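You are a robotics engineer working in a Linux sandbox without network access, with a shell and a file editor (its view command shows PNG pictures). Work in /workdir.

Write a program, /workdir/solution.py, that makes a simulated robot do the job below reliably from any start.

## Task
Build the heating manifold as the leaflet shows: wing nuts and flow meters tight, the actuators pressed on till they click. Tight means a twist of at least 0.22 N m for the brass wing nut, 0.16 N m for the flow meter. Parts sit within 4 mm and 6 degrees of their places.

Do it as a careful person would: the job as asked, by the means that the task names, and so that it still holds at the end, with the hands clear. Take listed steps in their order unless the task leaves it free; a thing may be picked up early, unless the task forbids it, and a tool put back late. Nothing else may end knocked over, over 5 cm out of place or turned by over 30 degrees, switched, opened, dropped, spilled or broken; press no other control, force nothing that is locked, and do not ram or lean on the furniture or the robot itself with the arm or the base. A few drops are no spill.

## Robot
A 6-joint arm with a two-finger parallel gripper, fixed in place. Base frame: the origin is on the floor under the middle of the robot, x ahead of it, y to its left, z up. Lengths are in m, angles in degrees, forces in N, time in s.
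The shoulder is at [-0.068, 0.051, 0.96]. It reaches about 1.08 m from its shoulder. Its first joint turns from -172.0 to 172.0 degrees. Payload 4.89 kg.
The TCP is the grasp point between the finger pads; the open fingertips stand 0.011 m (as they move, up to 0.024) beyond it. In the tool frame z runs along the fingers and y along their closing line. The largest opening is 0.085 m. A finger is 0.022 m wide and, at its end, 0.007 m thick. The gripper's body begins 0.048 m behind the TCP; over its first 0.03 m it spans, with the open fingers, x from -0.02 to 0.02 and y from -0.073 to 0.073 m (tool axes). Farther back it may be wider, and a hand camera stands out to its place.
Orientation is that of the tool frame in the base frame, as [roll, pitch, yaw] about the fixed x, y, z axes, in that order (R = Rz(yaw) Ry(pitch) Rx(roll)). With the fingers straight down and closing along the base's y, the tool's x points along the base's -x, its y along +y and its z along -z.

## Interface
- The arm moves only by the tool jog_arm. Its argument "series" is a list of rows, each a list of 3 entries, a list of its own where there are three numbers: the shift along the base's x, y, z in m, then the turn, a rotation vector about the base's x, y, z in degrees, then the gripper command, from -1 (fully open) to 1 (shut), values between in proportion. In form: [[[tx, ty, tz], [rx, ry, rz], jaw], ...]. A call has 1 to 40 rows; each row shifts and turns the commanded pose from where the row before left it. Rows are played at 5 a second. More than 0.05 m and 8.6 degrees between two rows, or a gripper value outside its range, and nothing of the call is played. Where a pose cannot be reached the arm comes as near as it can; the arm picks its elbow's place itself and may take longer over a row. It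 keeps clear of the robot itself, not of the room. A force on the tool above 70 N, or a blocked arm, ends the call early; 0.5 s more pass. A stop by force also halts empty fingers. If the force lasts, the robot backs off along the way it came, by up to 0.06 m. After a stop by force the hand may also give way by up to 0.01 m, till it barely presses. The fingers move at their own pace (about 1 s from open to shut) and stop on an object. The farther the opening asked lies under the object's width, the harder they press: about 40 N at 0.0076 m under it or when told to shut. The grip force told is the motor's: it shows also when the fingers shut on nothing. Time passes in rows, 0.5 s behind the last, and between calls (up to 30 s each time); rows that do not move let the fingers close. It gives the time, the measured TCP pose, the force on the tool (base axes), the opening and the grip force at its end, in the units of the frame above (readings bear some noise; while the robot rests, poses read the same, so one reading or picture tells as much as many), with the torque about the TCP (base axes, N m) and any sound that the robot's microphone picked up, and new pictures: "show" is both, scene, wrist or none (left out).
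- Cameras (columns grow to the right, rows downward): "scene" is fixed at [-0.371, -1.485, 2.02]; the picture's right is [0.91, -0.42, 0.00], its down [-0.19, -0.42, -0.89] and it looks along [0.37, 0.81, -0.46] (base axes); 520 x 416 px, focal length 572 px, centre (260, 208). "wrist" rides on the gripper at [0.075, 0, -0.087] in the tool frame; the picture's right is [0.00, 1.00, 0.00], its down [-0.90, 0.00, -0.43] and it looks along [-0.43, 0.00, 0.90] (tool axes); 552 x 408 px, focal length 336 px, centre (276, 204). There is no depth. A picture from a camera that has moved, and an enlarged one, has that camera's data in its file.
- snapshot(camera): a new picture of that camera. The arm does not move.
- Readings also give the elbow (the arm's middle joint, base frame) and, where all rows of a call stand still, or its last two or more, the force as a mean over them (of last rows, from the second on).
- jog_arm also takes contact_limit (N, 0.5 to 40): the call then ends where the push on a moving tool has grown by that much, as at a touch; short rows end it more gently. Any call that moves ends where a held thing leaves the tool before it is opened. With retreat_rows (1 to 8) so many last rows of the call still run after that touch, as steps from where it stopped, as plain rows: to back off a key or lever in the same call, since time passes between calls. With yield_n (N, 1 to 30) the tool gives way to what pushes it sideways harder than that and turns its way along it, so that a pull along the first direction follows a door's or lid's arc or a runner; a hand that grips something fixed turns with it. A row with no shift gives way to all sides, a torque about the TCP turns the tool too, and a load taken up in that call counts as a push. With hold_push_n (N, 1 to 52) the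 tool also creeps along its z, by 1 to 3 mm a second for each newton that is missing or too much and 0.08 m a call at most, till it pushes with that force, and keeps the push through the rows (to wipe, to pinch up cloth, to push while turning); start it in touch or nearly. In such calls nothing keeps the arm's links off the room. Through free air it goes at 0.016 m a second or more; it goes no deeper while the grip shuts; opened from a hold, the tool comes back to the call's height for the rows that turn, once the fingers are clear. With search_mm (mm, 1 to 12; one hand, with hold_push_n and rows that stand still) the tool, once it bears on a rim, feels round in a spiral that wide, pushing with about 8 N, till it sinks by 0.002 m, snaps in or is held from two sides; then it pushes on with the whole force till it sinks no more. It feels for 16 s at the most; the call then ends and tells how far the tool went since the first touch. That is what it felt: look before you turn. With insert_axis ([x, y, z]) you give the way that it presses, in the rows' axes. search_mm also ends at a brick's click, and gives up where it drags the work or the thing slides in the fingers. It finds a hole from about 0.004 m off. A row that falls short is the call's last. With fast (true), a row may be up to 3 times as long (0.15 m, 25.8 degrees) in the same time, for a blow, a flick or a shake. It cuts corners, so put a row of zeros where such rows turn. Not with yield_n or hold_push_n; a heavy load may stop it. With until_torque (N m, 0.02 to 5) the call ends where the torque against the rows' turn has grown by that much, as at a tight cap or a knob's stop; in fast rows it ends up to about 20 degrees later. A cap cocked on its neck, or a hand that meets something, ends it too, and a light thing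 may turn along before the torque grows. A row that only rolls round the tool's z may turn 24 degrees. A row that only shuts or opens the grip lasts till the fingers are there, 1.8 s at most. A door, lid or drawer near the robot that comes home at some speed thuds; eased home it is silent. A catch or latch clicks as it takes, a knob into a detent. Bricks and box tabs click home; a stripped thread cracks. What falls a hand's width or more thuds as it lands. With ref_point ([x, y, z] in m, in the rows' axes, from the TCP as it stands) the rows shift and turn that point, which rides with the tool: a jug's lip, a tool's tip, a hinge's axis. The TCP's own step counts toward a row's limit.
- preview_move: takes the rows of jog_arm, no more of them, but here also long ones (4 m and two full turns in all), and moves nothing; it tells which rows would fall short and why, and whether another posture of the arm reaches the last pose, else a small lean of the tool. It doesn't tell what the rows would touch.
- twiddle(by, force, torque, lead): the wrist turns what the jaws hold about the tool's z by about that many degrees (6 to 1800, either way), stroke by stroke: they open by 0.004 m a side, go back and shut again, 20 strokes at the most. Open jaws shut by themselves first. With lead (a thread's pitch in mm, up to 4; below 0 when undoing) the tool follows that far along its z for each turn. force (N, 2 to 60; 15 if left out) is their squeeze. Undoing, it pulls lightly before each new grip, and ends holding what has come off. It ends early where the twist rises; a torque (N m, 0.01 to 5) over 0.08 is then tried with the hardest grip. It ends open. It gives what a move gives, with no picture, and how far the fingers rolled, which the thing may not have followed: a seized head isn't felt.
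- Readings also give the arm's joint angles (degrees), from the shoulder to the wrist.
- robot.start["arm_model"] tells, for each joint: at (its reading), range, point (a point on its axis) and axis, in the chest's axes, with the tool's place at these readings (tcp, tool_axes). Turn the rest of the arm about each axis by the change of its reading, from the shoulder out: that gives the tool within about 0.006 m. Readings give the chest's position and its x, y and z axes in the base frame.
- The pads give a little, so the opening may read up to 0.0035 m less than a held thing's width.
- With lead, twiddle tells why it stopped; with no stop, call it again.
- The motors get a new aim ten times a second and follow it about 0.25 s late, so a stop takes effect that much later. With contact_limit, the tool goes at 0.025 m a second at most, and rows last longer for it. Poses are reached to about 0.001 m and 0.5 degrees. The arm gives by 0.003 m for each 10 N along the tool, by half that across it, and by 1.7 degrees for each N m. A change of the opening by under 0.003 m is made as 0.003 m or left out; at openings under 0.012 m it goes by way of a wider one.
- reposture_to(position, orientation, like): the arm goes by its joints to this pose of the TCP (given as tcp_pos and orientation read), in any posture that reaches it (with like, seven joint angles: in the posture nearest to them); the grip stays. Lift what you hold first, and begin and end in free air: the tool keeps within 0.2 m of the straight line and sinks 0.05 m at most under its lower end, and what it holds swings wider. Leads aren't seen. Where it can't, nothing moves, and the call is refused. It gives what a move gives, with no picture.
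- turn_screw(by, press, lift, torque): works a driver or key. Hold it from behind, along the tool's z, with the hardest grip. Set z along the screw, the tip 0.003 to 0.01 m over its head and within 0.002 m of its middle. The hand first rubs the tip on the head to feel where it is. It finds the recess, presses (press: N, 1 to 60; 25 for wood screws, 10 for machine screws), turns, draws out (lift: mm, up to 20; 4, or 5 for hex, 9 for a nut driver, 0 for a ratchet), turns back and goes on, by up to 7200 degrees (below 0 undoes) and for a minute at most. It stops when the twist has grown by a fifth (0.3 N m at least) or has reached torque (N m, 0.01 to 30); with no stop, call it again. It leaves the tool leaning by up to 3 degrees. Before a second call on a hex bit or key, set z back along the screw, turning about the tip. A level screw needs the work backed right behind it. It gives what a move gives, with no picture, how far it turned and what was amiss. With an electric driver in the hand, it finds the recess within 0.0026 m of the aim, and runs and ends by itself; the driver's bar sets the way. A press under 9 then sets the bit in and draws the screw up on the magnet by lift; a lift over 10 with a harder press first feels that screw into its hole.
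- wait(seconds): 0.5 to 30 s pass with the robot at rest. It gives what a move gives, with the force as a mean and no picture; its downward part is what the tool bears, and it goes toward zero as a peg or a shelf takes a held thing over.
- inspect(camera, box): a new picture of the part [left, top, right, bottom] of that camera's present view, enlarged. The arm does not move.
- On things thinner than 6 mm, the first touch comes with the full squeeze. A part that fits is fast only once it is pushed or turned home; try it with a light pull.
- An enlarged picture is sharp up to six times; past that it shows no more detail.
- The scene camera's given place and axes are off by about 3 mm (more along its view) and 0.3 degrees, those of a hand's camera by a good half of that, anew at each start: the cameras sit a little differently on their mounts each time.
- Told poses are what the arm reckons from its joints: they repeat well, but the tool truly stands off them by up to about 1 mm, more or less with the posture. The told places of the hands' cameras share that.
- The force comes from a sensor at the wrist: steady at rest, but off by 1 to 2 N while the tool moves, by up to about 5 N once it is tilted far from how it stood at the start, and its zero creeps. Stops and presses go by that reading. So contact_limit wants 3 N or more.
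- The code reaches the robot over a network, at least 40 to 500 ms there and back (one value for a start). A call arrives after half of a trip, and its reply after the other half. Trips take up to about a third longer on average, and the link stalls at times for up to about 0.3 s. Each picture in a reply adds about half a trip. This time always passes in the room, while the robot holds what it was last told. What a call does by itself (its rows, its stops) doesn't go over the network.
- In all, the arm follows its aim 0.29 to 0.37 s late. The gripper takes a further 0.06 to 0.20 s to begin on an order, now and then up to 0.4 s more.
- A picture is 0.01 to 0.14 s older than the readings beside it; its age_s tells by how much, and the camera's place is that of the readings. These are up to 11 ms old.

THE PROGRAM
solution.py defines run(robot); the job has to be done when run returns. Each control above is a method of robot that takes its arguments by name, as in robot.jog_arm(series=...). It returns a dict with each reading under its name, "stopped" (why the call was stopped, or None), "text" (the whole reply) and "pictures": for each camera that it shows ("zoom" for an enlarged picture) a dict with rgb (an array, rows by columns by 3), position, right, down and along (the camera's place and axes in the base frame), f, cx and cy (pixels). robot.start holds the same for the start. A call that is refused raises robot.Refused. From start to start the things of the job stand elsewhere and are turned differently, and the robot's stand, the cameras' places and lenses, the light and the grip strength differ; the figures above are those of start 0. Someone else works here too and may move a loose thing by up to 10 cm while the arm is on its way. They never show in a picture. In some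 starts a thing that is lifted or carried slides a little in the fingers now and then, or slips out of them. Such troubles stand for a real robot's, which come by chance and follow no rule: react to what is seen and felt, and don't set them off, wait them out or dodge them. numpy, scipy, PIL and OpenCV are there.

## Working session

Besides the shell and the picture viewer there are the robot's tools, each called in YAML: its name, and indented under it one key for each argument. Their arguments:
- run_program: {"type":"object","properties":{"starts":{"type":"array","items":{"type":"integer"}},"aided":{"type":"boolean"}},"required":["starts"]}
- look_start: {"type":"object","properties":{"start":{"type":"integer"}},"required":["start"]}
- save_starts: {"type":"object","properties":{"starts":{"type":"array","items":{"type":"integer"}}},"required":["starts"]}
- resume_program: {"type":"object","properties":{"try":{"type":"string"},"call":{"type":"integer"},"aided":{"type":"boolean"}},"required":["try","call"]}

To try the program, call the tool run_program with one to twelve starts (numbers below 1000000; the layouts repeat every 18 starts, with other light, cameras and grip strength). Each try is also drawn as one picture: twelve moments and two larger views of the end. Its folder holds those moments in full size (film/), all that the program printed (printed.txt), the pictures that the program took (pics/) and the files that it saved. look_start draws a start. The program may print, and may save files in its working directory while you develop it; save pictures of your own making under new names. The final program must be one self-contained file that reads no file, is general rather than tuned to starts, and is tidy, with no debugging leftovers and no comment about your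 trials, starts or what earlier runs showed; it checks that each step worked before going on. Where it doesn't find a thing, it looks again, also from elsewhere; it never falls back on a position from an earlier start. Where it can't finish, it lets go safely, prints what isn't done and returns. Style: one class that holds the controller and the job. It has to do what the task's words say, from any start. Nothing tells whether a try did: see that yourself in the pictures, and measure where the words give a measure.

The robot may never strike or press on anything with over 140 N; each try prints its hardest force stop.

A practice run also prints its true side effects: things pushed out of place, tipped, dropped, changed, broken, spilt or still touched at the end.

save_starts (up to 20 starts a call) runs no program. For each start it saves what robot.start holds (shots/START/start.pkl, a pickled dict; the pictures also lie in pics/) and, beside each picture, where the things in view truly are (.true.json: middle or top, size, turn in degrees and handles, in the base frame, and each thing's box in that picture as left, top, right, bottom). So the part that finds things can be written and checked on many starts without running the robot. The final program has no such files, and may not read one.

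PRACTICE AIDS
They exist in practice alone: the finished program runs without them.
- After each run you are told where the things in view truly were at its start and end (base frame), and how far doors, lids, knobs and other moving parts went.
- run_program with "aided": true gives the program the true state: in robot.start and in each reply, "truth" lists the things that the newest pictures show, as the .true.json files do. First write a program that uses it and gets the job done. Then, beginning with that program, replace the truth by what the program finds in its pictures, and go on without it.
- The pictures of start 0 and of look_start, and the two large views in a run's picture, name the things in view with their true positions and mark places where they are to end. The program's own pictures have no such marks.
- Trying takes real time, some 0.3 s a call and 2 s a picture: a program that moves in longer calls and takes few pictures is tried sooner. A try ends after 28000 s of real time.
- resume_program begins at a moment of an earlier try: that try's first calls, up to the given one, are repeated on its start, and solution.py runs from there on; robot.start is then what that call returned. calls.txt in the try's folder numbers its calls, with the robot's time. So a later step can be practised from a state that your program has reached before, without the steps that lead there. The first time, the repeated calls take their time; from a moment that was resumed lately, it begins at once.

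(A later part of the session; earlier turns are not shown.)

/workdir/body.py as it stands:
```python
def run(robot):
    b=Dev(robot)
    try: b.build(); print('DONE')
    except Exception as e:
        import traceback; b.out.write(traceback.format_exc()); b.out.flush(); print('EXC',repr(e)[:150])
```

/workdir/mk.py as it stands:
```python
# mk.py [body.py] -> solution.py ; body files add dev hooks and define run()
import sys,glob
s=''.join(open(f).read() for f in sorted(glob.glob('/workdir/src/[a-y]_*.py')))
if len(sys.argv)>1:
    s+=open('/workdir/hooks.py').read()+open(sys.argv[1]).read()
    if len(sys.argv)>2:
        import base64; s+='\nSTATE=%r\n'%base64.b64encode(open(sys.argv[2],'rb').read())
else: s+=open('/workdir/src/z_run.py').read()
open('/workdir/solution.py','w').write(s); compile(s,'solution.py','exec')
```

```bash
cd /workdir && cat src/e_arm.py src/f_grips.py
```

```text
# ------------------------------------------------------------ arm and clearance

SHOULDER = np.array([0.06, 0, 0.96])
UPPER_ARM, FOREARM, OFFSET, WRIST, HAND = 0.425, 0.392, 0.134, 0.1, 0.242
RANGES = np.array([(-168, 168), (-90, 108), (9, 158), (-60, 268), (15, 165), (-172, 172)])
MOUNT = pose((0.075, 0, -0.087), Rotation.from_euler("xz", (-25.47, 90), degrees=True).as_matrix())
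CELL, CELLS = 2 * MM, 1400


def joints_of(tool):
    """The six joint angles of a tool pose, elbow up; None where the arm can't take it."""
    x, z = tool[:3, 0], tool[:3, 2]
    wrist = tool[:3, 3] - HAND * z - SHOULDER
    if np.hypot(*wrist[:2]) < 0.25:
        return None
    pan = np.arctan2(wrist[1], wrist[0]) - np.arcsin(OFFSET / np.hypot(*wrist[:2]))
    out, side = np.array([np.cos(pan), np.sin(pan), 0]), np.array([-np.sin(pan), np.cos(pan), 0])
    link = (z @ out * Z - z[2] * out) / max(np.hypot(z @ out, z[2]), 1e-9)
    ahead, up = (wrist - WRIST * link) @ out, wrist[2] - WRIST * link[2]
    bend = (ahead ** 2 + up ** 2 - UPPER_ARM ** 2 - FOREARM ** 2) / (2 * UPPER_ARM * FOREARM)
    if abs(bend) > 1:
        return None
    elbow = np.arccos(bend)
    lift = np.arctan2(ahead, up) - np.arctan2(FOREARM * np.sin(elbow), UPPER_ARM + FOREARM * bend)
    joints = np.degrees([pan, lift, elbow, lift + elbow + np.arctan2(link[2], link @ out),
                         np.arccos(np.clip(side @ z, -1, 1)), np.arctan2(link @ tool[:3, 1], -link @ x)])
    return joints if np.all((joints > RANGES[:, 0]) & (joints < RANGES[:, 1])) else None


def arm_at(joints):
    """The tool pose at these joint angles, and points on the underside of the forearm and wrist."""
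    pan, lift, elbow, pitch, swing, roll = np.radians(joints)
    out, side = np.array([np.cos(pan), np.sin(pan), 0]), np.array([-np.sin(pan), np.cos(pan), 0])
    middle = SHOULDER + UPPER_ARM * (np.sin(lift) * out + np.cos(lift) * Z)
    end = middle + FOREARM * (np.sin(lift + elbow) * out + np.cos(lift + elbow) * Z)
    slope = pitch - lift - elbow
    link = np.cos(slope) * out + np.sin(slope) * Z
    ahead = np.sin(slope) * out - np.cos(slope) * Z
    z, across = np.cos(swing) * side + np.sin(swing) * ahead, np.sin(swing) * side - np.cos(swing) * ahead
    x, y = np.cos(roll) * -link + np.sin(roll) * across, np.sin(roll) * link + np.cos(roll) * across
    wrist = end + OFFSET * side + WRIST * link
    spine = np.array([middle * 0.4 + end * 0.6, middle * 0.2 + end * 0.8, end - 0.02 * side, end + 0.05 * side,
                      end + OFFSET * side, end + OFFSET * side - 0.03 * link, wrist - 0.05 * link, wrist, wrist - 0.03 * z])
    return pose(wrist + HAND * z, np.c_[x, y, z]), (spine[:, None] + BOWL).reshape(-1, 3)


BOWL = 0.055 * np.array([toward(a) * np.cos(down) - Z * np.sin(down) for down in (0, 0.6, 1.2) for a in range(0, 360, 45)])


def skin(solids, spacing):
    """Points spread over the faces of the solids."""
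    points = []
    for s in solids:
        for corners in s.corners[ConvexHull(s.corners).simplices]:
            n = int(np.linalg.norm(corners - np.roll(corners, 1, axis=0), axis=1).max() / spacing) + 1
            shares = np.array([(i, j, n - i - j) for i in range(n + 1) for j in range(n + 1 - i)]) / n
            points.append(shares @ corners)
    points = np.vstack([s.corners for s in solids] + points)
    corners = sum(len(s.corners) for s in solids)
    keep = np.unique(np.round(points / spacing), axis=0, return_index=True)[1]
    return points[np.union1d(keep, np.arange(corners))]


@functools.lru_cache(maxsize=None)
def hand_points(opening_mm):
    """Points on the fingers, and points on the rest of the hand."""
    solids = hand_shape(opening_mm)
    return skin(solids[:4], 4 * MM), skin(solids[4:], 9 * MM)


@functools.lru_cache(maxsize=None)
def thing_points(name):
    return skin(KINDS[name].solids, (9 if "bar" in name else 5) * MM)


def cells_of(points):
    return np.clip(points[:, :2] / CELL + CELLS / 2, 0, CELLS - 1).astype(int)


def relief(scene):
    """Maps of the scene's height over the bench, keyed by the margin in mm that they add round things."""
    heights = np.zeros((CELLS, CELLS), np.float32)
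    for solids, where in scene:
        for s in solids:
            cells = cells_of(apply(where, s.corners))
            rows, columns = np.mgrid[tuple(slice(low, high + 1) for low, high in zip(cells.min(0), cells.max(0)))]
            ground = np.stack([(rows + 0.5 - CELLS / 2) * CELL, (columns + 0.5 - CELLS / 2) * CELL], -1)
            normals = s.planes[:, :3] @ where[:3, :3].T
            room = normals @ where[:3, 3] - s.planes[:, 3] - ground @ normals[:, :2].T
            room += 0.4 * CELL * np.hypot(*normals.T[:2])
            upward = normals[:, 2] > -1e-6
            bounds = room / np.where(upward, np.maximum(normals[:, 2], 1e-6), normals[:, 2])
            top, bottom = bounds[..., upward].min(-1), bounds[..., ~upward].max(-1)
            heights[rows, columns] = np.maximum(heights[rows, columns], np.where(top >= bottom, top - BENCH, 0))
    maps = {}
    for margin in (2, 4, 8, 16):
        grown = cv2.dilate(heights, cv2.getStructuringElement(cv2.MORPH_ELLIPSE, (margin + 1,) * 2))
        maps[margin] = np.where(grown > 0, grown + max(1, margin / 2) * MM, 0.7 * MM)
    return maps


def above(heights, points, by=0.0):
    return bool(np.all(points[:, 2] - BENCH - by > heights[tuple(cells_of(points).T)]))


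def is_clear(maps, tool, opening, margin=2):
    """Whether the arm reaches a pose with the fingers so many mm, and all else a little more, from everything."""
    joints = joints_of(tool)
    if joints is None:
        return False
    fingers, body = hand_points(round(opening / MM))
    return (above(maps[margin], apply(tool, fingers)) and above(maps[max(margin, 4)], apply(tool, body), 4 * MM)
            and above(maps[16], arm_at(joints)[1]))


def between(a, b, share):
    return pose(a[:3, 3] + (b[:3, 3] - a[:3, 3]) * share, spin(turn_between(a, b), share) @ a[:3, :3])


def line(a, b, stride=0.045, turn=8.0):
    """Even steps from pose a, which is left out, to pose b."""
    count = int(max(np.linalg.norm(b[:3, 3] - a[:3, 3]) / stride, np.linalg.norm(turn_between(a, b)) / turn)) + 1
    return [between(a, b, k / count) for k in range(1, count + 1)]


def swing(a, b, stride=0.045, turn=8.0):
    """Steps from the joint angles a, which are left out, to the joint angles b."""
    tools = [arm_at(joints)[0] for joints in np.linspace(a, b, 9)]
    count = int(8 * max(max(np.linalg.norm(q[:3, 3] - p[:3, 3]) / stride, np.linalg.norm(turn_between(p, q)) / turn)
                        for p, q in zip(tools, tools[1:]))) + 1
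    return [arm_at(joints)[0] for joints in np.linspace(a, b, count + 1)[1:]]


def route(maps, start, goal, opening, load=np.zeros((0, 3))):
    """Legs, as joint angles, that take the hand and the points of its load over everything. None if there are none."""
    def free(legs, margin):
        return all(is_clear(maps, tool, opening, margin) and above(maps[margin], apply(tool, load))
                   for a, b in legs for tool in swing(a, b, 0.012, 4.0))

    def lifted(tool, height):
        rise = max(0.0, BENCH + height - apply(tool, outer)[:, 2].min())
        for inward in np.arange(0, 0.3, 0.01):
            joints = joints_of(shifted(tool, Z * rise - unit(flat(tool[:3, 3] - SHOULDER)) * inward))
            if joints is not None:
                return joints
        return joints_of(tool)

    outer = np.vstack([*hand_points(round(opening / MM)), load])
    first, last = joints_of(start), joints_of(goal)
    if first is None or last is None:
        return None
    if np.abs(first - last).max() < 12 and free([(first, last)], 4):
        return [(first, last)]
    for margin in (8, 2):
        for height in (0.07, 0.11, 0.16, 0.22, 0.3):
            stops = [first, lifted(start, height), lifted(goal, height), last]
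            legs = list(zip(stops, stops[1:]))
            if free(legs[1:2], 16) and free(legs[::2], margin):
                return [(a, b) for a, b in legs if np.abs(a - b).max() > 0.01]
    return None


def looking_at(spot, bearing, elevation, distance):
    """The tool pose from which the wrist camera looks at a spot, facing that bearing."""
    along = spin(toward(bearing + 90), elevation) @ toward(bearing)
    right = toward(bearing + 90)
    return pose(spot - along * distance, np.c_[right, np.cross(along, right), along]) @ inverse(MOUNT)


# ---------------------------------------------------------------------- grips

def hold(point, across, width, depths, cost=0.0):
    """A way to pinch a thing: where, along which of its axes (None: any across z), how wide and how deep."""
    return SimpleNamespace(point=np.array(point) * MM, across=across, width=width * MM, depths=np.array(depths) * MM, cost=cost)


AWKWARD = 9.0
BAR_HOLDS = [hold((-12, 0, 18), Y, 36, (12,))]
HOLDS = {
    "flow bar": BAR_HOLDS,
    "return bar": BAR_HOLDS,
    "clamp": [hold((0, y, 15), spin(Y, roll) @ X, 19.4 + abs(roll) / 9, (8, 4.5), abs(y) / 30 + AWKWARD * (roll != 0))
              for y in (0, -30, 30, -56, 56) for roll in (0, -20, 20)],
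    "nut": [hold((0, 0, 17), X, 38.3, (11, 6.5, 5)), hold((0, 0, 11.2), Z, 22, (6, 4), AWKWARD)],
    "meter": [hold((0, 0, 16), None, 25.4, (9, 5.5)), hold((0, 0, 40), None, 15, (6, 4), AWKWARD),
              hold((0, 0, 32), Z, 64, (4, 1.5), AWKWARD)],
    "ring": [hold((0, 0, 7.5), None, 28.8, (5.5, 3.5)), hold((0, 0, 7.5), Z, 15, (9,), 1.0)],
    "actuator": [hold((0, 0, 33), None, 42.9, (12, 7)), hold((0, 0, 28), Z, 56, (10, 6), 3.0)],
}
WIDE_OPEN, SLACK = 85 * MM, 11 * MM
NARROWNESS = {8: 0.0, 4: 0.3, 2: 1.2}


def closing_lines(where, how):
    """The directions, near enough to level, along which the fingers may close."""
    axis = where[:3, 2]
    if how.across is not None:
        lines = [where[:3, :3] @ how.across]
    elif abs(axis[2]) > 0.7:
        lines = [unit(np.cross(toward(a), axis)) for a in range(0, 180, 15)]
    else:
        lines = [spin(axis, roll) @ unit(np.cross(axis, Z)) for roll in (0, -10, 10, -20, 20, -30, 30)]
    return [k * line for line in lines if abs(line[2]) < 0.52 for k in SIDES]


def grips_of(name, where):
    """Grips that keep the fingertips off the bench, cheapest first. inside: the thing's pose in the hand."""
    grips = []
    for how in HOLDS[name]:
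        point = apply(where, how.point)
        for y, lean in itertools.product(closing_lines(where, how), np.arange(-60, 61, 7.5)):
            z = spin(y, lean) @ unit(y * y[2] - Z)
            axes = np.c_[np.cross(y, z), y, z]
            tilt, (x_up, y_up, z_up) = angle(z, -Z), axes[2]
            for depth, aside in itertools.product(how.depths, (0, 3 * MM, 6 * MM) if lean else (0,)):
                lowest = point[2] + z_up * depth - abs(x_up) * (11 * MM - aside) - abs(y_up) * (how.width / 2 + 12.5 * MM)
                if tilt < MOST_LEAN and lowest > BENCH + 1 * MM:
                    tool = pose(point + axes @ (np.sign(x_up) * aside, 0, depth - tip_reach(how.width)), axes)
                    cost = how.cost + (tilt / 45) ** 2 + 3 * abs(y_up) + aside / (12 * MM) + 1 - depth / how.depths[0]
                    grips.append(SimpleNamespace(tool=tool, inside=inverse(tool) @ where, width=how.width, pinch=how.point, cost=cost))
    return sorted(grips, key=lambda grip: grip.cost)


def backed(tool, distance):
    """The pose so far out of a grip: as near to straight up as the flat pads allow."""
    return shifted(tool, unit(Z - tool[2, 1] * tool[:3, 1]) * distance)


def narrowness(maps, tool, width):
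    """The cost of the little room that the open fingers have at a pose; infinite if they have none."""
    if joints_of(tool) is None or joints_of(backed(tool, 60 * MM)) is None:
        return np.inf
    if not is_clear(maps, tool, width + SLACK) or not is_clear(maps, backed(tool, 30 * MM), width + SLACK):
        return np.inf
    return next(cost for margin, cost in NARROWNESS.items() if is_clear(maps, tool, width + SLACK, margin))


def best_move(maps, name, where, goals, most_lean=MOST_LEAN, most_cost=np.inf, enough=0.0):
    """The cheapest grip that takes a thing and leaves it at one of the goals, which all stand alike; or None."""
    best = SimpleNamespace(cost=most_cost, grip=None, goal=None)
    for grip in grips_of(name, where) if goals else ():
        if grip.cost >= best.cost or (best.grip and best.cost < enough):
            break
        end = goals[0] @ inverse(grip.inside)
        lean = angle(end[:3, 2], -Z)
        cost = grip.cost + (lean / 45) ** 2
        if lean > most_lean or cost >= best.cost:
            continue
        fingers, body = (apply(end, points)[:, 2].min() - BENCH for points in hand_points(round(grip.width / MM)))
        cost += narrowness(maps, grip.tool, grip.width) if fingers > 1 * MM and body > 8 * MM else np.inf
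        for goal in goals:
            if cost >= best.cost:
                break
            total = cost + narrowness(maps, goal @ inverse(grip.inside), grip.width)
            if total < best.cost:
                best = SimpleNamespace(cost=total, grip=grip, goal=goal)
    return best if best.grip else None


def from_above(position, roll):
    """The tool pose that points straight down, with the arm's last joint at that angle."""
    reach = position - SHOULDER
    pan = heading(reach) - np.degrees(np.arcsin(OFFSET / np.hypot(*reach[:2])))
    return pose(position, spin(Z, pan + 180 - roll) @ np.diag([1, -1, -1]))


def roll_window(maps, position, opening):
    """The first and the last angle of the longest clear turn of a hand that points straight down."""
    rolls = range(-160, 161, 10)
    runs = itertools.groupby(rolls, lambda roll: is_clear(maps, from_above(position, roll), opening))
    longest = max((list(run) for clear, run in runs if clear), key=len, default=[0])
    return longest[0], longest[-1]


def turned(where, step):
    """The pose at every so many degrees about the vertical through its origin."""
    return [pose(where[:3, 3], spin(Z, a) @ where[:3, :3]) for a in np.arange(0, 360, step)]


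def free_spots(maps, area, count=8):
    """Places within an area of the bench, well in reach, that are farthest from everything."""
    step = 4
    room = cv2.distanceTransform((maps[2][::step, ::step] < 1 * MM).astype(np.uint8), cv2.DIST_L2, 5) * step * CELL
    places = (np.indices(room.shape).reshape(2, -1).T * step + 0.5 - CELLS / 2) * CELL
    inside = -(places @ area[:, :2].T + area[:, 2]).max(1)
    worth = np.minimum(np.minimum(room.ravel(), 0.11), inside + 0.05)
    worth -= 0.5 * np.maximum(np.abs(np.linalg.norm(places - SHOULDER[:2], axis=1) - 0.68) - 0.1, 0)
    worth[(inside < 0) | (room.ravel() < 0.03)] = -1
    spots = []
    while len(spots) < count and worth.max() > 0:
        spots.append(np.r_[places[np.argmax(worth)], BENCH])
        worth[np.linalg.norm(places - spots[-1][:2], axis=1) < 0.05] = -1
    return spots
```

```bash
cd /workdir && cat src/c_vision.py src/d_search.py; python3 mk.py body.py; ls runs | tail
```

```text
# --------------------------------------------------------------------- vision

WOOD_HUE = np.array([1.23, 1, 0.77])


def colour_maps(rgb, bench_colour):
    """How much each pixel looks like each material, judged against the bench top's colour."""
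    image = cv2.GaussianBlur(rgb.astype(np.float32), (0, 0), 0.8)
    logs = np.log(image / (bench_colour / bench_colour[1]).astype(np.float32) + 6)
    redness, blueness = logs[..., 0] - logs[..., 1], logs[..., 2] - logs[..., 1]
    light = logs[..., 1] - np.float32(np.log(bench_colour[1] + 6))
    red, blue = ramp(redness, 0.25, 0.85), ramp(blueness - redness, 0.55, 1.15)
    glint = ramp(light, 0.35, 0.7) * ramp(-blueness, -0.12, 0.02)
    brass = np.minimum(ramp(-blueness, 0.15, 0.65) + glint, 1) * (1 - red)
    neutral = ramp(blueness - redness, 0.08, 0.32) * (1 - blue) * (1 - glint)
    shade = ramp(-light, 0.2, 0.55) * (1 - brass) * (1 - red) * (1 - blue)
    pink = ramp(redness + np.minimum(blueness, 0) + 0.25 * ramp(light, 0.1, 0.6), 0.08, 0.4)
    wood = ramp(-blueness, 0.05, 0.3) * (1 - red)
    return {"red": red, "blue": blue, "pink": pink, "brass": brass, "wood": wood, "light": light, "dark": -light,
            "grey": neutral * ramp(light, 0.95, 0.65),
            "white": neutral * ramp(np.exp(light), 1.2, 2.6),
            "black": np.minimum(neutral * ramp(light, 0.55, 0.15) + shade, 1),
            "glass": np.maximum(ramp(blueness - redness, 0.0, 0.2), pink),
            "no bench": np.max([red, blue, brass, wood, neutral, shade], axis=0)}


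def project(view, points):
    x, y, z = view.pose[:3, :3].T @ (np.reshape(points, (-1, 3)) - view.pose[:3, 3]).T
    scale = view.f / np.maximum(z, 1e-3)
    return np.stack([view.centre[0] + x * scale, view.centre[1] + y * scale], -1).reshape(*np.shape(points)[:-1], 2)


def rays_of(view, pixels):
    local = (np.atleast_2d(pixels) - view.centre) / view.f
    return unit(np.c_[local, np.ones(len(local))]) @ view.pose[:3, :3].T


def on_level(view, pixels, height):
    """Where the rays of the pixels meet a horizontal plane."""
    rays, eye = rays_of(view, pixels), view.pose[:3, 3]
    return eye + rays * (height - eye[2]) / np.minimum(rays[:, 2:], -0.05)


def in_picture(view, pixels, border=0):
    return np.all((pixels > border) & (pixels < view.size - border), axis=-1)


def sample(image, pixels):
    at = (pixels - 0.5).astype(np.float32)
    return cv2.remap(image, at[..., 0], at[..., 1], cv2.INTER_LINEAR, borderMode=cv2.BORDER_REPLICATE)


def outline(view, solids, where, others=(), count=300):
    """Visible points on the colour borders of a shape, with their outward picture normals."""
    eye = view.pose[:3, 3]
    shown = [s for s in solids if s.colour in view.maps and s.colour != "glass"]
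    edges = np.vstack([s.edges for s in shown])
    colours = np.concatenate([[s.colour] * len(s.edges) for s in shown])
    facing = np.einsum("eij,ej->ei", edges[:, 2:], apply(inverse(where), eye) - edges[:, 0]) > 0
    rim = facing[:, 0] != facing[:, 1]
    ends, outward = apply(where, edges[rim, :2]), edges[rim, 2:].sum(1) @ where[:3, :3].T
    pixels = np.clip(project(view, ends), -view.size, 2 * view.size)
    marks = np.r_[0, np.cumsum(np.linalg.norm(pixels[:, 1] - pixels[:, 0], axis=1) + 1e-6)]
    steps = np.arange(1.0, marks[-1], max(2.0, marks[-1] / count))
    k = np.searchsorted(marks, steps) - 1
    along = ends[k, 1] - ends[k, 0]
    points = ends[k, 0] + along * ((steps - marks[k]) / np.diff(marks)[k])[:, None]
    across = np.cross(along, points - eye)
    across *= np.sign(np.sum(across * outward[k], axis=1, keepdims=True) + 1e-15)
    normals, pixels = unit(across @ view.pose[:3, :2]), project(view, points)
    inside = colours[rim][k]
    scene = [(solids, where), *view.hand, *others]
    depth, colour = first_hit(eye, rays_of(view, np.vstack([pixels - normals, pixels + normals])), scene)
    (depth_in, depth_out), (colour_in, outside) = np.split(depth, 2), np.split(colour, 2)
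    keep = (colour_in == inside) & (outside != inside) & (outside != "hand") & in_picture(view, pixels, 3)
    keep &= np.minimum(depth_in, depth_out) > np.linalg.norm(points - eye, axis=1) - 6 * MM
    return points[keep], pixels[keep], normals[keep], inside[keep]


def find_edges(view, pixels, normals, colours, reach):
    """How far along its normal each point's material really ends, and how clearly."""
    step = max(0.5, reach / 16)
    gap = int(round(max(1.5, 2 * step) / step))
    half = int(reach / step) + 1
    offsets = np.arange(-half - gap, half + gap + 1) * step
    profile = np.zeros((len(pixels), len(offsets)))
    for colour in set(colours):
        these = colours == colour
        profile[these] = sample(view.maps[colour], pixels[these, None] + normals[these, None] * offsets[:, None])
    drop = profile[:, :-2 * gap] - profile[:, 2 * gap:]
    offsets = offsets[gap:-gap]
    best = np.argmax(np.minimum(drop, 1) * (1 - 0.5 * (offsets / reach) ** 2), axis=1)
    strength = drop[np.arange(len(best)), best]
    peak = np.maximum(drop - 0.5 * strength[:, None], 0) + 1e-9
    peak *= np.abs(np.arange(len(offsets)) - best[:, None]) <= 2 * gap
    return peak @ offsets / peak.sum(1), ramp(strength, 0.1, 0.4)


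def edge_equations(view, solids, where, others, reach):
    """The outline's misfits in pixels, their weights, and their slopes by a twist about the origin."""
    points, pixels, normals, colours = outline(view, solids, where, others)
    if not len(points):
        return np.zeros(0), np.zeros(0), np.zeros((0, 6))
    misfit, weight = find_edges(view, pixels, normals, colours, reach)
    local = apply(inverse(view.pose), points)
    push = np.c_[normals, -np.sum(normals * local[:, :2], axis=1) / local[:, 2]] * view.f / local[:, 2:]
    push = push @ view.pose[:3, :3].T
    return misfit, weight, np.c_[push, np.cross(points, push)]


def twists(where, slides, turns):
    """Columns of one-sigma twists: slides in mm along, and turns in degrees about, vectors at a pose."""
    columns = [np.r_[np.asarray(v) * MM, 0, 0, 0] for v in slides]
    columns += [np.r_[np.cross(where[:3, 3], np.radians(w)), np.radians(w)] for w in turns]
    return np.array(columns).T


def twisted(where, twist):
    shift = twist[:3] + np.cross(twist[3:], where[:3, 3])
    return pose(where[:3, 3] + shift, Rotation.from_rotvec(twist[3:]).as_matrix() @ where[:3, :3])


def pixels_per_mm(view, where):
    return view.f * MM / np.linalg.norm(where[:3, 3] - view.pose[:3, 3])


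def solve(misfit, weight, slopes, so_far, reach):
    """A robust least-squares step in units of the prior's sigmas."""
    step = np.zeros(slopes.shape[1])
    for scale in (reach, reach / 2, reach / 4):
        w = weight / (1 + ((misfit - slopes @ step) / np.maximum(scale, 0.5)) ** 2) ** 2
        w = w / np.maximum(reach / 2, 1.0) ** 2
        step = np.linalg.solve(slopes.T @ (w[:, None] * slopes) + np.eye(len(step)),
                               slopes.T @ (w * misfit) - so_far)
    return step


def fit(views, solids, where, slides, turns, others=(), reaches=(6, 4, 2, 1, 0.5), pivot=(0, 0, 0)):
    """Moves a shape onto its edges, searching so many mm at each round. Gives pose and support."""
    so_far = np.zeros(len(slides) + len(turns))
    for reach in reaches:
        free = twists(where @ pose(pivot), slides, turns)
        spans = [max(2.5, reach * pixels_per_mm(view, where)) for view in views]
        parts = [edge_equations(view, solids, where, others, span) for view, span in zip(views, spans)]
        misfit, weight, slopes = (np.concatenate(column) for column in zip(*parts))
        if len(misfit) < 12:
            return where, 0.0
        spans = np.repeat(spans, [len(part[0]) for part in parts])
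        step = solve(misfit, weight, slopes @ free, so_far, spans)
        so_far += step
        where = twisted(where, free @ step)
    left = np.abs(misfit - slopes @ free @ step)
    return where, float(np.sum(weight * (left < np.maximum(1.0, spans / 2))) / (len(left) + 25))



def silhouette(view, scene, grow=0):
    """The pixels that the (solids, pose) pairs cover."""
    mask = np.zeros(view.size[::-1], np.uint8)
    for solids, where in scene:
        for s in solids:
            points = apply(where, s.corners)
            points = points[apply(inverse(view.pose), points)[:, 2] > 5 * MM]
            if len(points) > 2:
                cv2.fillConvexPoly(mask, cv2.convexHull(project(view, points).clip(-9999, 9999).astype(np.int32)), 1)
    return cv2.dilate(mask, np.ones((2 * grow + 1,) * 2, np.uint8)) > 0


def inner_edges(s):
    """The ends of a solid's edges, drawn in a little from its outline."""
    half = np.ptp(s.corners, axis=0) / 2
    return s.centre + (s.edges[:, :2] - s.centre) * np.maximum(0.65, 1 - 3.5 * MM / half)


@functools.lru_cache(maxsize=None)
def marks_of(name, rest):
    """Points that show a resting thing's colours and, last, points round it that show the bare bench.

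    Each group also tells which of its points are in sight, by the camera's elevation and bearing.
    """
    kind, random = KINDS[name], np.random.default_rng(0)
    groups = []
    for colour in sorted({s.colour for s in kind.solids} & TELLING):
        edges = np.vstack([inner_edges(s) for s in kind.solids if s.colour == colour])
        lengths = np.linalg.norm(edges[:, 1] - edges[:, 0], axis=1)
        picked = edges[random.choice(len(edges), 48, p=lengths / lengths.sum())]
        points = apply(kind.rests[rest], picked[:, 0] + (picked[:, 1] - picked[:, 0]) * random.random((48, 1)))
        groups.append((colour, points, (colour, "")))
    ground = apply(kind.rests[rest], kind.corners)[:, :2]
    hull = ConvexHull(np.vstack([ground + toward(a)[:2] * 7 * MM for a in range(0, 360, 45)]))
    ring = hull.points[np.r_[hull.vertices, hull.vertices[0]]]
    run = np.r_[0, np.cumsum(np.linalg.norm(np.diff(ring, axis=0), axis=1))]
    steps = np.linspace(0, run[-1], 48, endpoint=False)
    groups.append(("no bench", np.c_[np.interp(steps, run, ring[:, 0]), np.interp(steps, run, ring[:, 1]), 0 * steps], ("",)))
    eyes = [(toward(bearing) * np.cos(up) + Z * np.sin(up)) * 0.6
            for up in np.radians((35, 55, 75)) for bearing in range(0, 360, 20)]
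    scene = [(kind.solids, kind.rests[rest])]
    return [(colour, points, np.reshape([np.isin(first_hit(eye, unit(points - eye), scene)[1], shows)
                                         for eye in eyes], (3, 18, -1))) for colour, points, shows in groups]


def colour_match(views, name, rest, places, level):
    """How well the pictures' colours agree with the thing at each (x, y, yaw) row of places."""
    groups = marks_of(name, rest)
    cos, sin = np.cos(places[:, 2:]), np.sin(places[:, 2:])
    x, y, z = np.vstack([points for _, points, _ in groups]).T
    world = np.stack([places[:, :1] + cos * x - sin * y, places[:, 1:2] + sin * x + cos * y, level + z + 0 * cos], -1)
    shown, visible, facing = np.zeros((3, len(groups), len(places)))
    for view in views:
        east, north = (view.pose[:2, 3] - places[:, :2]).T
        up = np.digitize(np.degrees(np.arctan2(view.pose[2, 3] - level, np.hypot(east, north))), (45, 65))
        bearing = np.round(np.degrees(np.arctan2(north, east) - places[:, 2]) / 20).astype(int) % 18
        for k, pixels in enumerate(np.split(project(view, world), len(groups), axis=1)):
            colour, _, in_sight = groups[k]
            free = sample(view.free, pixels) * in_sight[up, bearing]
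            shown[k] += (free * sample(view.maps[colour], pixels)).sum(1)
            visible[k] += free.sum(1)
            facing[k] += in_sight.mean(2)[up, bearing] / len(views)
    share, weight = shown / (visible + 12), np.minimum(facing[:-1], 0.6) + 1e-6
    return (share[:-1] * weight).sum(0) / weight.sum(0) - 0.6 * share[-1]


def rough_poses(views, name, rest, pixels, level):
    """Tries the thing in many ways on a patch of its key colour in the first view, and narrows down on the best."""
    kind, random = KINDS[name], np.random.default_rng(0)
    period = np.radians(kind.symmetry if kind.rests[rest][2, 2] > 0.9 else 360)
    marks = next(points for colour, points, _ in marks_of(name, rest) if colour == kind.key)
    marks, yaws = marks[random.integers(len(marks), size=1200)], random.uniform(0, period, 1200)
    spots = on_level(views[0], pixels[random.integers(len(pixels), size=1200)], level + marks[:, 2:])
    places = np.c_[(spots - Rotation.from_rotvec(yaws[:, None] * Z).apply(marks))[:, :2], yaws]
    size = np.abs(kind.corners).max()
    spread = np.array([0.06 * size + 4 * MM] * 2 + [(0.06 + 6 * MM / size) * (period > 0)])
    for rivals in (14, 10, 7, 5, 4, 3):
        scores = colour_match(views, name, rest, places, level)
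        if scores.max() < (0.1 if rivals > 10 else 0.2):
            return []
        best = []
        while len(best) < rivals and scores.max() > -1:
            best.append((scores.max(), places[np.argmax(scores)]))
            apart = places - best[-1][1]
            scores[(np.cos(apart[:, 2]) > 0.94) & (np.hypot(*apart.T[:2]) < max(0.15 * size, 15 * MM))] = -1
        places = np.array([place for _, place in best])
        places = np.vstack([places, np.repeat(places, 50, axis=0) + random.normal(size=(50 * len(best), 3)) * spread])
        spread = spread * 0.65
    return [(score, pose((x, y, level), spin(Z, np.degrees(yaw))) @ kind.rests[rest])
            for score, (x, y, yaw) in best if score > 0.8 * best[0][0]]


def middle_of(name, where):
    corners = KINDS[name].corners
    return apply(where, (corners.min(0) + corners.max(0)) / 2)


def best_views(views, spot):
    """The views that have a spot in or near their picture, those with the most central one first."""
    offsets = [np.abs((project(view, spot) - view.centre) / view.size + (0, 0.1)).max() for view in views]
    return [views[k] for k in np.argsort(offsets) if offsets[k] < 0.7]


def shows(view, name, where):
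    """Whether a thing at that pose would be well within the picture, and mostly clear of the fingers."""
    pixels = project(view, apply(where, inner_points(name)))
    columns, rows = pixels[in_picture(view, pixels, 8)].astype(int).T
    return np.sum(~silhouette(view, view.hand, 3)[rows, columns]) > 0.8 * len(pixels)


def fit_resting(views, name, where, others, reaches=(6, 4, 2, 1, 0.5)):
    """Fits a thing that keeps its height and tilt, in those views that have it in sight."""
    corners = apply(where, KINDS[name].corners)
    views = [view for view in views if in_picture(view, project(view, corners)).any()]
    if not views:
        return where, 0.0
    others = [(solids, at) for solids, at in others if np.linalg.norm(at[:2, 3] - where[:2, 3]) < 0.35]
    return fit(views, KINDS[name].solids, where, (10 * X, 10 * Y), (15 * Z,), others, reaches)


def identify(views, names, patch, pixels, known, level):
    """The (score, name, pose) that best explains a patch in the first view. Unusual ways of resting are tried last."""
    best = (0,)
    for rest in range(3):
        for name in (name for name in names if rest < len(KINDS[name].rests)):
            for match, where in rough_poses(views, name, rest, pixels, level):
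                where, support = fit_resting(views, name, where, known)
                if silhouette(views[0], [(KINDS[name].solids, where)], 1)[patch].any():
                    score = np.sqrt(support * match) * (0.9 if rest else 1)
                    best = max(best, (score, name, where), key=lambda option: option[0])
        if best[0] > CERTAIN or best[0] < 0.1:
            break
    return best


def overlap(a, b):
    """Whether two (name, pose) pairs would take up the same room."""
    return any(np.any(np.all(apply(inverse(q) @ p, inner_points(m)) @ s.planes[:, :3].T + s.planes[:, 3] < 0, axis=1))
               for (m, p), (n, q) in ((a, b), (b, a)) for s in KINDS[n].solids)


@functools.lru_cache(maxsize=None)
def inner_points(name):
    ends = np.vstack([(inner_edges(s) + s.centre) / 2 for s in KINDS[name].solids])
    return np.vstack([ends[:, 0], ends.mean(1), *(s.centre for s in KINDS[name].solids)])


def search(views, wanted, known, within, level=BENCH):
    """Explains patches of colour that no known thing accounts for, until the wanted names are surely found.

    within tells which places to consider. Gives (score, name, pose) triples, best first.
    """
    def mask_out(scene):
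        for view in views:
            view.free[silhouette(view, scene, 2)] = 0

    names, found = sorted(set(wanted)), []
    key = KINDS[names[0]].key
    for view in views:
        view.free = np.pad(~silhouette(view, view.hand, 2)[1:-1, 1:-1], 1).astype(np.float32)
    mask_out(known)
    for view in views:
        strong = cv2.medianBlur(view.maps[key] * view.free, 3) > 0.4
        tried = np.zeros_like(strong)
        while sorted(name for score, name, _ in found if score > CERTAIN) != sorted(wanted):
            tried |= silhouette(view, [(KINDS[n].solids, where) for score, n, where in found if score > SURE], 3)
            count, labels, stats, _ = cv2.connectedComponentsWithStats((strong & ~tried).astype(np.uint8))
            largest = 1 + np.argmax(stats[1:, cv2.CC_STAT_AREA]) if count > 1 else 0
            if not largest or stats[largest, cv2.CC_STAT_AREA] < (25 if key in ("brass", "red") else 90):
                break
            patch = labels == largest
            pixels = cv2.findContours(patch.astype(np.uint8), cv2.RETR_EXTERNAL, cv2.CHAIN_APPROX_NONE)[0][0][:, 0] + 0.5
            spot = on_level(view, pixels.mean(0), level)[0]
            near = [view, *(v for v in best_views(views, spot) if v is not view)][:4]
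            best = identify(near, names, patch, pixels, known, level) if within(spot) else (0,)
            rivals = [other for other in found if best[0] > LIKELY and overlap(best[1:], other[1:])]
            if best[0] > LIKELY and within(best[2][:3, 3]) and all(other[0] < best[0] for other in rivals):
                found = [best, *(other for other in found if not any(other is rival for rival in rivals))]
                if best[0] > CERTAIN:
                    known = [*known, (KINDS[best[1]].solids, best[2])]
                    mask_out(known[-1:])
                if best[0] > SURE:
                    continue
            tried |= patch
    return sorted(found, key=lambda option: -option[0])


CERTAIN, SURE, LIKELY = 0.65, 0.5, 0.25
TELLING = {"red", "blue", "pink", "glass", "brass", "white", "black", "wood", "grey"}
015_start0
016_start0
017_start0
018_start0
019_start0
019_start1
019_start13
019_start9
020_start9
021_start9
```

run_program:
  starts: [0,1,9,13]

```text
start 0: the program ran to its end; ended at 490 s after 198 calls; force stops 0; side effects: none; picture: runs/022_start0/film.png
truly, at the start (base frame, m): manifold frame middle [0.552, 0.66, 0.785], turned -51.0 degrees; flow bar middle [0.401, 0.459, 0.78], turned -46.0 degrees; return bar middle [0.457, 0.514, 0.78], turned -46.0 degrees; bar clamp middle [0.593, 0.342, 0.75], turned 133.0 degrees; bar clamp middle [0.644, 0.246, 0.75], turned -145.0 degrees; lock ring middle [0.424, 0.863, 0.747], turned 125.0 degrees; lock ring middle [0.215, 0.605, 0.747], turned 64.0 degrees; lock ring middle [0.256, 0.643, 0.747], turned -46.0 degrees; brass wing nut middle [0.712, 0.296, 0.748], turned 146.0 degrees; flow meter middle [0.284, 0.737, 0.752], turned -113.0 degrees; valve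 actuator middle [0.703, 0.443, 0.761], turned -110.0 degrees; flow meter middle [0.188, 0.711, 0.752], turned 168.0 degrees; valve actuator middle [0.77, 0.334, 0.761], turned 71.0 degrees; valve actuator middle [0.861, 0.29, 0.761], turned 128.0 degrees; valve actuator middle [0.886, 0.453, 0.761], turned 37.0 degrees; timber rest middle [0.44, 0.474, 0.75], turned -46.0 degrees
truly, at the end (base frame, m): manifold frame middle [0.551, 0.66, 0.785], turned -51.0 degrees; flow bar middle [0.576, 0.701, 0.794], turned -51.0 degrees; return bar middle [0.505, 0.646, 0.794], turned -51.0 degrees; bar clamp middle [0.635, 0.555, 0.809], turned -52.0 degrees; bar clamp middle [0.466, 0.765, 0.809], turned 128.0 degrees; brass wing nut middle [0.614, 0.307, 0.748], turned -30.0 degrees; valve actuator middle [0.703, 0.443, 0.761], turned -110.0 degrees; flow meter middle [0.188, 0.711, 0.752], turned 168.0 degrees; valve actuator middle [0.77, 0.334, 0.761], turned 71.0 degrees; valve actuator middle [0.861, 0.29, 0.761], turned 128.0 degrees; valve actuator middle [0.886, 0.453, 0.761], turned 37.0 degrees; timber rest middle [0.44, 0.474, 0.75], turned -46.0 degrees
92 t213 AGAIN nut
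105 t237 SEARCH [-0.9 -3.7 -2. ] stopped in row 3: it sank and bears again, or is held from two sides; the commanded pose is now the measured one
162 t409 TROUBLE the nut is not where it was
171 t429 TROUBLE the nut is not where it was
180 t449 TROUBLE the nut is not where it was
189 t469 TROUBLE the nut is not where it was
198 t489 TROUBLE the nut is not where it was
EXC Trouble('the nut is not where it was')

start 1: the program ran to its end; ended at 437 s after 202 calls; force stops 0; side effects: none; picture: runs/022_start1/film.png
truly, at the start (base frame, m): manifold frame middle [0.589, 0.505, 0.785], turned -44.0 degrees; flow bar middle [0.427, 0.361, 0.78], turned -45.0 degrees; return bar middle [0.482, 0.416, 0.78], turned -45.0 degrees; bar clamp middle [0.981, 0.418, 0.75], turned 48.0 degrees; bar clamp middle [0.596, 0.132, 0.75], turned -135.0 degrees; lock ring middle [0.401, 0.884, 0.747], turned -110.0 degrees; lock ring middle [0.499, 0.75, 0.747], turned -92.0 degrees; lock ring middle [0.319, 0.632, 0.747], turned 65.0 degrees; lock ring middle [0.242, 0.627, 0.747], turned 178.0 degrees; brass wing nut middle [0.703, 0.156, 0.748], turned 64.0 degrees; brass wing nut middle [0.769, 0.508, 0.748], turned -23.0 degrees; flow meter middle [0.426, 0.787, 0.752], turned -83.0 degrees; valve actuator middle [0.629, 0.206, 0.761], turned -117.0 degrees; flow meter middle [0.277, 0.545, 0.752], turned 1.0 degrees; valve actuator middle [0.743, 0.327, 0.761], turned 44.0 degrees; flow meter middle [0.183, 0.68, 0.752], turned 49.0 degrees
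truly, at the end (base frame, m): manifold frame middle [0.589, 0.505, 0.785], turned -44.0 degrees; flow bar middle [0.609, 0.549, 0.794], turned -44.0 degrees; return bar middle [0.545, 0.485, 0.794], turned -45.0 degrees; bar clamp middle [0.686, 0.41, 0.809], turned -45.0 degrees; bar clamp middle [0.492, 0.599, 0.809], turned 135.0 degrees; lock ring middle [0.401, 0.884, 0.747], turned -110.0 degrees; lock ring middle [0.499, 0.75, 0.747], turned -92.0 degrees; lock ring middle [0.319, 0.632, 0.747], turned 65.0 degrees; lock ring middle [0.242, 0.627, 0.747], turned 178.0 degrees; brass wing nut middle [0.492, 0.599, 0.83], turned -61.0 degrees; brass wing nut middle [0.754, 0.199, 0.748], turned -45.0 degrees; flow meter middle [0.426, 0.787, 0.752], turned -83.0 degrees; valve actuator middle [0.629, 0.206, 0.761], turned -117.0 degrees; flow meter middle [0.277, 0.545, 0.752], turned 1.0 degrees; valve actuator middle [0.743, 0.327, 0.761], turned 44.0 degrees; flow meter middle [0.183, 0.68, 0.752], turned 49.0 degrees
162 t359 TROUBLE the nut is not where it was
173 t380 TROUBLE the nut is not where it was
182 t397 TROUBLE the nut is not where it was
193 t418 TROUBLE the nut is not where it was
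202 t436 TROUBLE the nut is not where it was
EXC Trouble('the nut is not where it was')

start 9: the program ran to its end; ended at 373 s after 177 calls; force stops 0; side effects: none; picture: runs/022_start9/film.png
truly, at the start (base frame, m): manifold frame middle [0.521, 0.588, 0.785], turned -49.0 degrees; flow bar middle [0.353, 0.433, 0.78], turned -45.0 degrees; return bar middle [0.408, 0.489, 0.78], turned -45.0 degrees; bar clamp middle [0.702, 0.295, 0.75], turned 1.0 degrees; bar clamp middle [0.534, 0.261, 0.75], turned -74.0 degrees; lock ring middle [0.197, 0.608, 0.747], turned 59.0 degrees; lock ring middle [0.129, 0.618, 0.747], turned 40.0 degrees; lock ring middle [0.093, 0.706, 0.747], turned -154.0 degrees; lock ring middle [0.394, 0.831, 0.747], turned -46.0 degrees; brass wing nut middle [0.759, 0.203, 0.748], turned 0.0 degrees; brass wing nut middle [0.877, 0.532, 0.748], turned -157.0 degrees; valve actuator middle [0.698, 0.093, 0.761], turned -129.0 degrees; flow meter middle [0.295, 0.679, 0.752], turned -163.0 degrees; valve actuator middle [0.764, 0.576, 0.761], turned 111.0 degrees; flow meter middle [0.19, 0.714, 0.752], turned 22.0 degrees; valve actuator middle [0.616, 0.357, 0.761], turned 133.0 degrees
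truly, at the end (base frame, m): manifold frame middle [0.521, 0.588, 0.785], turned -49.0 degrees; flow bar middle [0.545, 0.63, 0.794], turned -49.0 degrees; return bar middle [0.475, 0.572, 0.794], turned -49.0 degrees; bar clamp middle [0.432, 0.69, 0.809], turned -49.0 degrees; bar clamp middle [0.611, 0.486, 0.809], turned 129.0 degrees; brass wing nut middle [0.877, 0.532, 0.748], turned -157.0 degrees; valve actuator middle [0.764, 0.576, 0.761], turned 111.0 degrees; valve actuator middle [0.616, 0.357, 0.761], turned 133.0 degrees; valve actuator middle [0.723, 0.49, 0.761], turned -132.0 degrees; manifold leaflet middle [0.632, 0.841, 0.873], turned -50.0 degrees; timber rest middle [0.392, 0.449, 0.75], turned -45.0 degrees
141 t283 AGAIN clamp
159 t316 AGAIN clamp
165 t343 SEARCH [ 1.6  2.8 -0.6] None
173 t367 TROUBLE the arm stopped in row 24: the held thing left the tool; the commanded pose is now the measured one
174 t369 TROUBLE there is no clear way
175 t370 TROUBLE there is no clear way
176 t371 TROUBLE there is no clear way
177 t372 TROUBLE there is no clear way
EXC Trouble('there is no clear way')

start 13: the program ran to its end; ended at 614 s after 279 calls; force stops 0; side effects: none; picture: runs/022_start13/film.png
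truly, at the start (base frame, m): manifold frame middle [0.456, 0.564, 0.785], turned 137.0 degrees; flow bar middle [0.323, 0.373, 0.78], turned -42.0 degrees; return bar middle [0.375, 0.431, 0.78], turned -42.0 degrees; bar clamp middle [0.639, 0.294, 0.75], turned -139.0 degrees; bar clamp middle [0.608, 0.206, 0.75], turned 34.0 degrees; brass wing nut middle [0.705, 0.117, 0.748], turned 90.0 degrees; brass wing nut middle [0.85, 0.302, 0.748], turned 109.0 degrees; valve actuator middle [0.756, 0.368, 0.761], turned -147.0 degrees; valve actuator middle [0.752, 0.223, 0.761], turned -92.0 degrees; valve actuator middle [0.815, 0.457, 0.761], turned -71.0 degrees; valve actuator middle [0.626, 0.404, 0.761], turned 19.0 degrees
truly, at the end (base frame, m): manifold frame middle [0.457, 0.564, 0.785], turned 137.0 degrees; flow bar middle [0.439, 0.519, 0.794], turned 138.0 degrees; return bar middle [0.5, 0.585, 0.794], turned 137.0 degrees; bar clamp middle [0.556, 0.473, 0.809], turned -45.0 degrees; brass wing nut middle [0.556, 0.473, 0.83], turned -101.0 degrees; brass wing nut middle [0.58, 0.271, 0.748], turned -32.0 degrees; valve actuator middle [0.756, 0.368, 0.761], turned -147.0 degrees; valve actuator middle [0.752, 0.223, 0.761], turned -92.0 degrees; valve actuator middle [0.815, 0.457, 0.761], turned -71.0 degrees; valve actuator middle [0.626, 0.404, 0.761], turned 19.0 degrees; timber rest middle [0.362, 0.391, 0.75], turned -42.0 degrees
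100 t219 AGAIN nut
112 t242 SEARCH [ 0.3  4.5 -5.6] stopped in row 3: it sank and bears again, or is held from two sides; the commanded pose is now the measured one
112 t242 AGAIN nut
121 t261 SEARCH [ 0.6  2.7 -7.5] stopped in row 3: it sank and bears again, or is held from two sides; the commanded pose is now the measured one
121 t261 AGAIN nut
129 t281 SEARCH [  3.9   2.  -15.6] stopped in row 3: it sank and bears again, or is held from two sides; the commanded pose is now the measured one
129 t281 AGAIN nut
130 t282 TROUBLE the nut did not go into its seat
145 t311 TROUBLE the nut is not where it was
227 t514 TROUBLE the nut is not where it was
240 t539 TROUBLE the nut is not where it was
253 t564 TROUBLE the nut is not where it was
266 t588 TROUBLE the nut is not where it was
279 t613 TROUBLE the nut is not where it was
EXC Trouble('the nut is not where it was')
```

```bash
cd /workdir && cut -c1-260 runs/022_start0/notes.txt | grep -v "^.*found" | head -80; echo; cut -c1-400 runs/022_start1/notes.txt | grep -v "found" | head -70
```

```text
30 t64 plan flow bar 0 flow bar final 0 0.00
32 t82 hover flow bar 0.60 [-0.7  0.3  0. ] -0.01
34 t88 taken flow bar 0.43 [ 0.6  0.  -0.4] 0.63
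37 t94 inhand flow bar 0.47 [-0.7 -0.   0.4] 0.19
37 t94 base 0.65 [-0.3  0.4 -0. ] 0.01
40 t101 height flow bar -0.24
43 t105 true_up flow bar 0.59 [0.6 0.4 0. ]
43 t105 plan return bar 0 return bar final 0 0.00
45 t109 hover return bar 0.63 [-0.6 -0.6  0. ] -0.25
47 t114 taken return bar 0.48 [ 0.9  0.1 -0.7] 0.57
50 t119 inhand return bar 0.46 [ 0.2 -0.1 -0.1] 0.28
50 t119 base 0.50 [-0.1 -0.  -0. ] -0.20
52 t126 height return bar -0.60
55 t129 true_up return bar 0.67 [0.1 0.3 0. ]
55 t129 plan clamp 0 clamp final 0 0.00
57 t135 hover clamp 0.87 [ 0.2 -0.5  0. ] -0.04
59 t140 taken clamp 0.55 [ 1.6 -0.2 -2.9] -1.02
62 t147 inhand clamp 0.54 [-2.   0.1  1.4] 2.58
62 t147 base 0.49 [-0.4  0.5 -0. ] 0.09
64 t152 height clamp -1.03
66 t154 plan clamp 1 clamp final 0 0.00
68 t162 hover clamp 0.56 [0.9 0.6 0. ] -0.44
70 t167 taken clamp 0.48 [ 0.2  0.1 -0.1] 0.29
73 t175 inhand clamp 0.51 [-1.1 -0.1 -0.8] 0.87
73 t175 base 0.52 [ 0.2 -0.5 -0. ] -0.12
77 t182 height clamp 0.05
79 t185 plan nut 0 nut final 45 3.05
81 t190 hover nut 0.60 [-0.1  0.6  0. ] -1.03
83 t195 taken nut 0.42 [-1.1  0.   0.5] 1.89
86 t204 inhand nut 0.58 [-2.2 -0.2  3.5] 3.00
86 t204 base 0.38 [-1.3  0.  -0. ] 0.21
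89 t209 height nut 0.93
92 t213 AGAIN nut
95 t216 inhand nut 0.56 [-0.1 -0.1  0.1] 1.91
95 t216 base 0.35 [-0.4  0.1 -0. ] -0.04
100 t224 height nut 1.02
105 t237 SEARCH [-0.9 -3.7 -2. ] stopped in row 3: it sank and bears again, or is held from two sides; the commanded pose is now the measured one
105 t237 height nut -2.01
111 t245 window -160 160
113 t252 base 0.44 [-0.4  0.1 -0. ] -0.48
113 t252 on top nut 0.45 [-0.2  0.4  0. ] 0.62
p38.4/1 s3 p38.4/1 s6 p38.4/1 s0 p38.9/1 s1 p38.9/1 s1 p38.9/1 s0 p38.4/1 s1 p38.9/2 s0 p38.9/0 s1 p38.9/1 s1 p38.9/0 s1 p38.9/2 s2 p38.9/2 snug 2129  the torque grew by the | s0 t 0.20 t 0.30 t 0.30 t 0.34 t 0.35 t 0.42 146 t369 tight 2151 [-0.4 -0.6 -1.1]
148 t372 plan nut 1 nut STOPOVER 8 0.60
150 t383 hover nut 0.70 [-0.3  1.1  0. ] -3.04
152 t388 taken nut 0.73 [-0.8 -0.1  1.2] -1.32
155 t397 inhand nut 0.81 [-1.2 -0.   1.1] 1.38
158 t402 put nut -0.53
160 t405 plan nut 1 nut final 45 3.05
162 t409 hover nut 0.29 [-4.7  2.3  0. ] 14.22
162 t409 TROUBLE the nut is not where it was
165 t416 base 0.64 [ 0.9  0.8 -0. ] 0.42
169 t424 plan nut 1 nut final 45 3.05
171 t429 hover nut 0.26 [-1.2  0.6  0. ] 13.93
171 t429 TROUBLE the nut is not where it was
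174 t436 base 0.65 [ 0.3  0.  -0. ] 0.04
178 t444 plan nut 1 nut final 45 3.05
180 t449 hover nut 0.27 [-1.2  0.7  0. ] 11.65
180 t449 TROUBLE the nut is not where it was
183 t456 base 0.65 [-0.1  0.2 -0. ] 0.04
187 t464 plan nut 1 nut final 45 3.05
189 t469 hover nut 0.27 [-0.7 -0.3  0. ] 10.63
189 t469 TROUBLE the nut is not where it was
192 t475 base 0.63 [ 0.1 -0.1 -0. ] -0.06
196 t484 plan nut 1 nut final 45 3.05
198 t489 hover nut 0.26 [-2.1  1.1  0. ] 16.88
198 t489 TROUBLE the nut is not where it was
Traceback (most recent call last):
  File "solution.py", line 1639, in run
    try: b.build(); print('DONE')
         ~~~~~~~^^
  File "solution.py", line 1597, in build
    self.persist(self.install, name, index)
    ~~~~~~~~~~~~^^^^^^^^^^^^^^^^^^^^^^^^^^^
  File "solution.py", line 1579, in persist
    action(*arguments)
    ~~~~~~^^^^^^^^^^^^
  File "solution.py", line 1532, in install
    if self.pick_up(thing, move.grip):
       ~~~~~~~~~~~~^^^^^^^^^^^^^^^^^^
  File "solution.py", line 1278, in pick_up

30 t55 plan flow bar 0 flow bar final 0 0.00
32 t73 hover flow bar 0.67 [-1.   0.4  0. ] -0.21
34 t77 taken flow bar 0.41 [ 0.2 -0.2 -1.1] 0.35
37 t82 inhand flow bar 0.42 [ 0.4 -0.  -0.2] 0.44
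37 t82 base 0.63 [-0.3  0.3 -0. ] -0.04
39 t88 height flow bar -0.54
42 t91 true_up flow bar 0.62 [-0.2  0.2  0. ]
42 t91 plan return bar 0 return bar final 0 0.00
44 t94 hover return bar 0.64 [-0.4 -0.2  0. ] -0.18
46 t99 taken return bar 0.48 [ 1.3 -0.  -1.2] 0.69
49 t103 inhand return bar 0.50 [ 0.1 -0.1  0.1] 0.14
49 t103 base 0.44 [ 0.6 -0.3 -0. ] -0.06
53 t111 height return bar -0.67
56 t115 true_up return bar 0.70 [-0.4 -0.4  0. ]
56 t115 plan clamp 0 clamp final 0 0.00
58 t119 hover clamp 0.57 [-0.3 -0.1  0. ] 0.09
60 t124 taken clamp 0.62 [ 2.3 -0.2 -3.1] 0.83
63 t131 inhand clamp 0.58 [-2.2  0.   1. ] 0.57
63 t131 base 0.55 [-0.  -0.1  0. ] 0.02
65 t134 height clamp -1.12
67 t137 plan clamp 1 clamp STOPOVER 21 10.91
69 t143 hover clamp 0.78 [0.3 0.1 0. ] 0.09
71 t148 taken clamp 0.49 [ 0.1 -0.1 -1.2] -0.36
74 t155 inhand clamp 0.70 [-0.1  0.1  0.7] -0.25
76 t158 put clamp 0.37
78 t160 plan clamp 1 clamp final 0 0.00
80 t164 hover clamp 0.57 [ 0.1 -0.6  0. ] 0.13
82 t168 taken clamp 0.49 [ 2.  -0.2 -3.1] 0.85
85 t173 inhand clamp 0.54 [0.3 0.1 0.6] -0.63
85 t173 base 0.47 [ 0.2 -0.2 -0. ] -0.05
87 t177 height clamp -1.74
89 t179 plan nut 0 nut final 30 3.57
91 t185 hover nut 0.82 [-0.4  0.4  0. ] -3.41
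93 t190 taken nut 0.77 [-0.3 -0.1  0.3] 0.60
96 t198 inhand nut 0.60 [-0.1 -0.   0.3] 0.85
96 t198 base 0.35 [-2.2  0.4  0. ] 0.23
101 t205 height nut -1.17
107 t212 window -160 160
109 t215 base 0.52 [ 1.6 -0.2 -0. ] -0.29
109 t215 on top nut 0.54 [-0.4 -0.1  0. ] 2.70
p38.4/0 s0 p38.4/0 s3 p38.8/0 s0 p38.8/1 s0 p38.8/2 s1 p38.8/0 s0 p38.8/0 s1 p38.8/0 s0 p38.8/0 s0 p38.8/0 s1 p38.8/0 s0 p38.8/0 s1 p38.8/0 snug 2218 : the torque grew by th | s2 t 0.06 t 0.14 t 0.07 t 0.14 t 0.20 t 0.29 t 0.34 t 0.33 t 0.34 t 0.47 t 0.46 147 t331 tight 2261 [ 0.8 -0.5 -1.4]
149 t334 plan nut 1 nut STOPOVER 0 0.41
151 t339 hover nut 0.81 [ 1.8 -0.4  0. ] -5.48
153 t343 taken nut 0.72 [-0.9 -0.   0. ] 0.91
156 t349 inhand nut 0.81 [-0.3 -0.2  0.4] -0.09
158 t352 put nut -0.07
160 t355 plan nut 1 nut final 45 3.05
162 t359 hover nut 0.27 [ 2.6 -3.3  0. ] -15.46
162 t359 TROUBLE the nut is not where it was
165 t365 base 0.67 [-0.   0.2 -0. ] 0.11
169 t372 plan nut 1 nut final 45 3.05
171 t377 hover nut 0.36 [ 1.3 -0.5  0. ] -15.47
171 t377 plan nut 1 nut final 45 3.05
173 t380 hover nut 0.29 [-0.4 -0.   0. ] 4.27
173 t380 TROUBLE the nut is not where it was
176 t386 base 0.67 [ 0.1 -0.2 -0. ] -0.03
180 t393 plan nut 1 nut final 45 3.05
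182 t397 hover nut 0.27 [ 1.  -0.8  0. ] -10.88
182 t397 TROUBLE the nut is not where it was
185 t403 base 0.69 [ 0.3  0.2 -0. ] 0.04
189 t410 plan nut 1 nut final 45 3.05
191 t415 hover nut 0.39 [ 1.1 -0.8  0. ] -17.60
191 t415 plan nut 1 nut final 45 3.05
193 t418 hover nut 0.29 [-0.5  0.3  0. ] 5.31
193 t418 TROUBLE the nut is not where it was
196 t424 base 0.68 [-0.4  0.  -0. ] 0.01
200 t432 plan nut 1 nut final 45 3.05
202 t436 hover nut 0.28 [ 1.3 -1.3  0. ] -14.01
202 t436 TROUBLE the nut is not where it was
Traceback (most recent call last):
```

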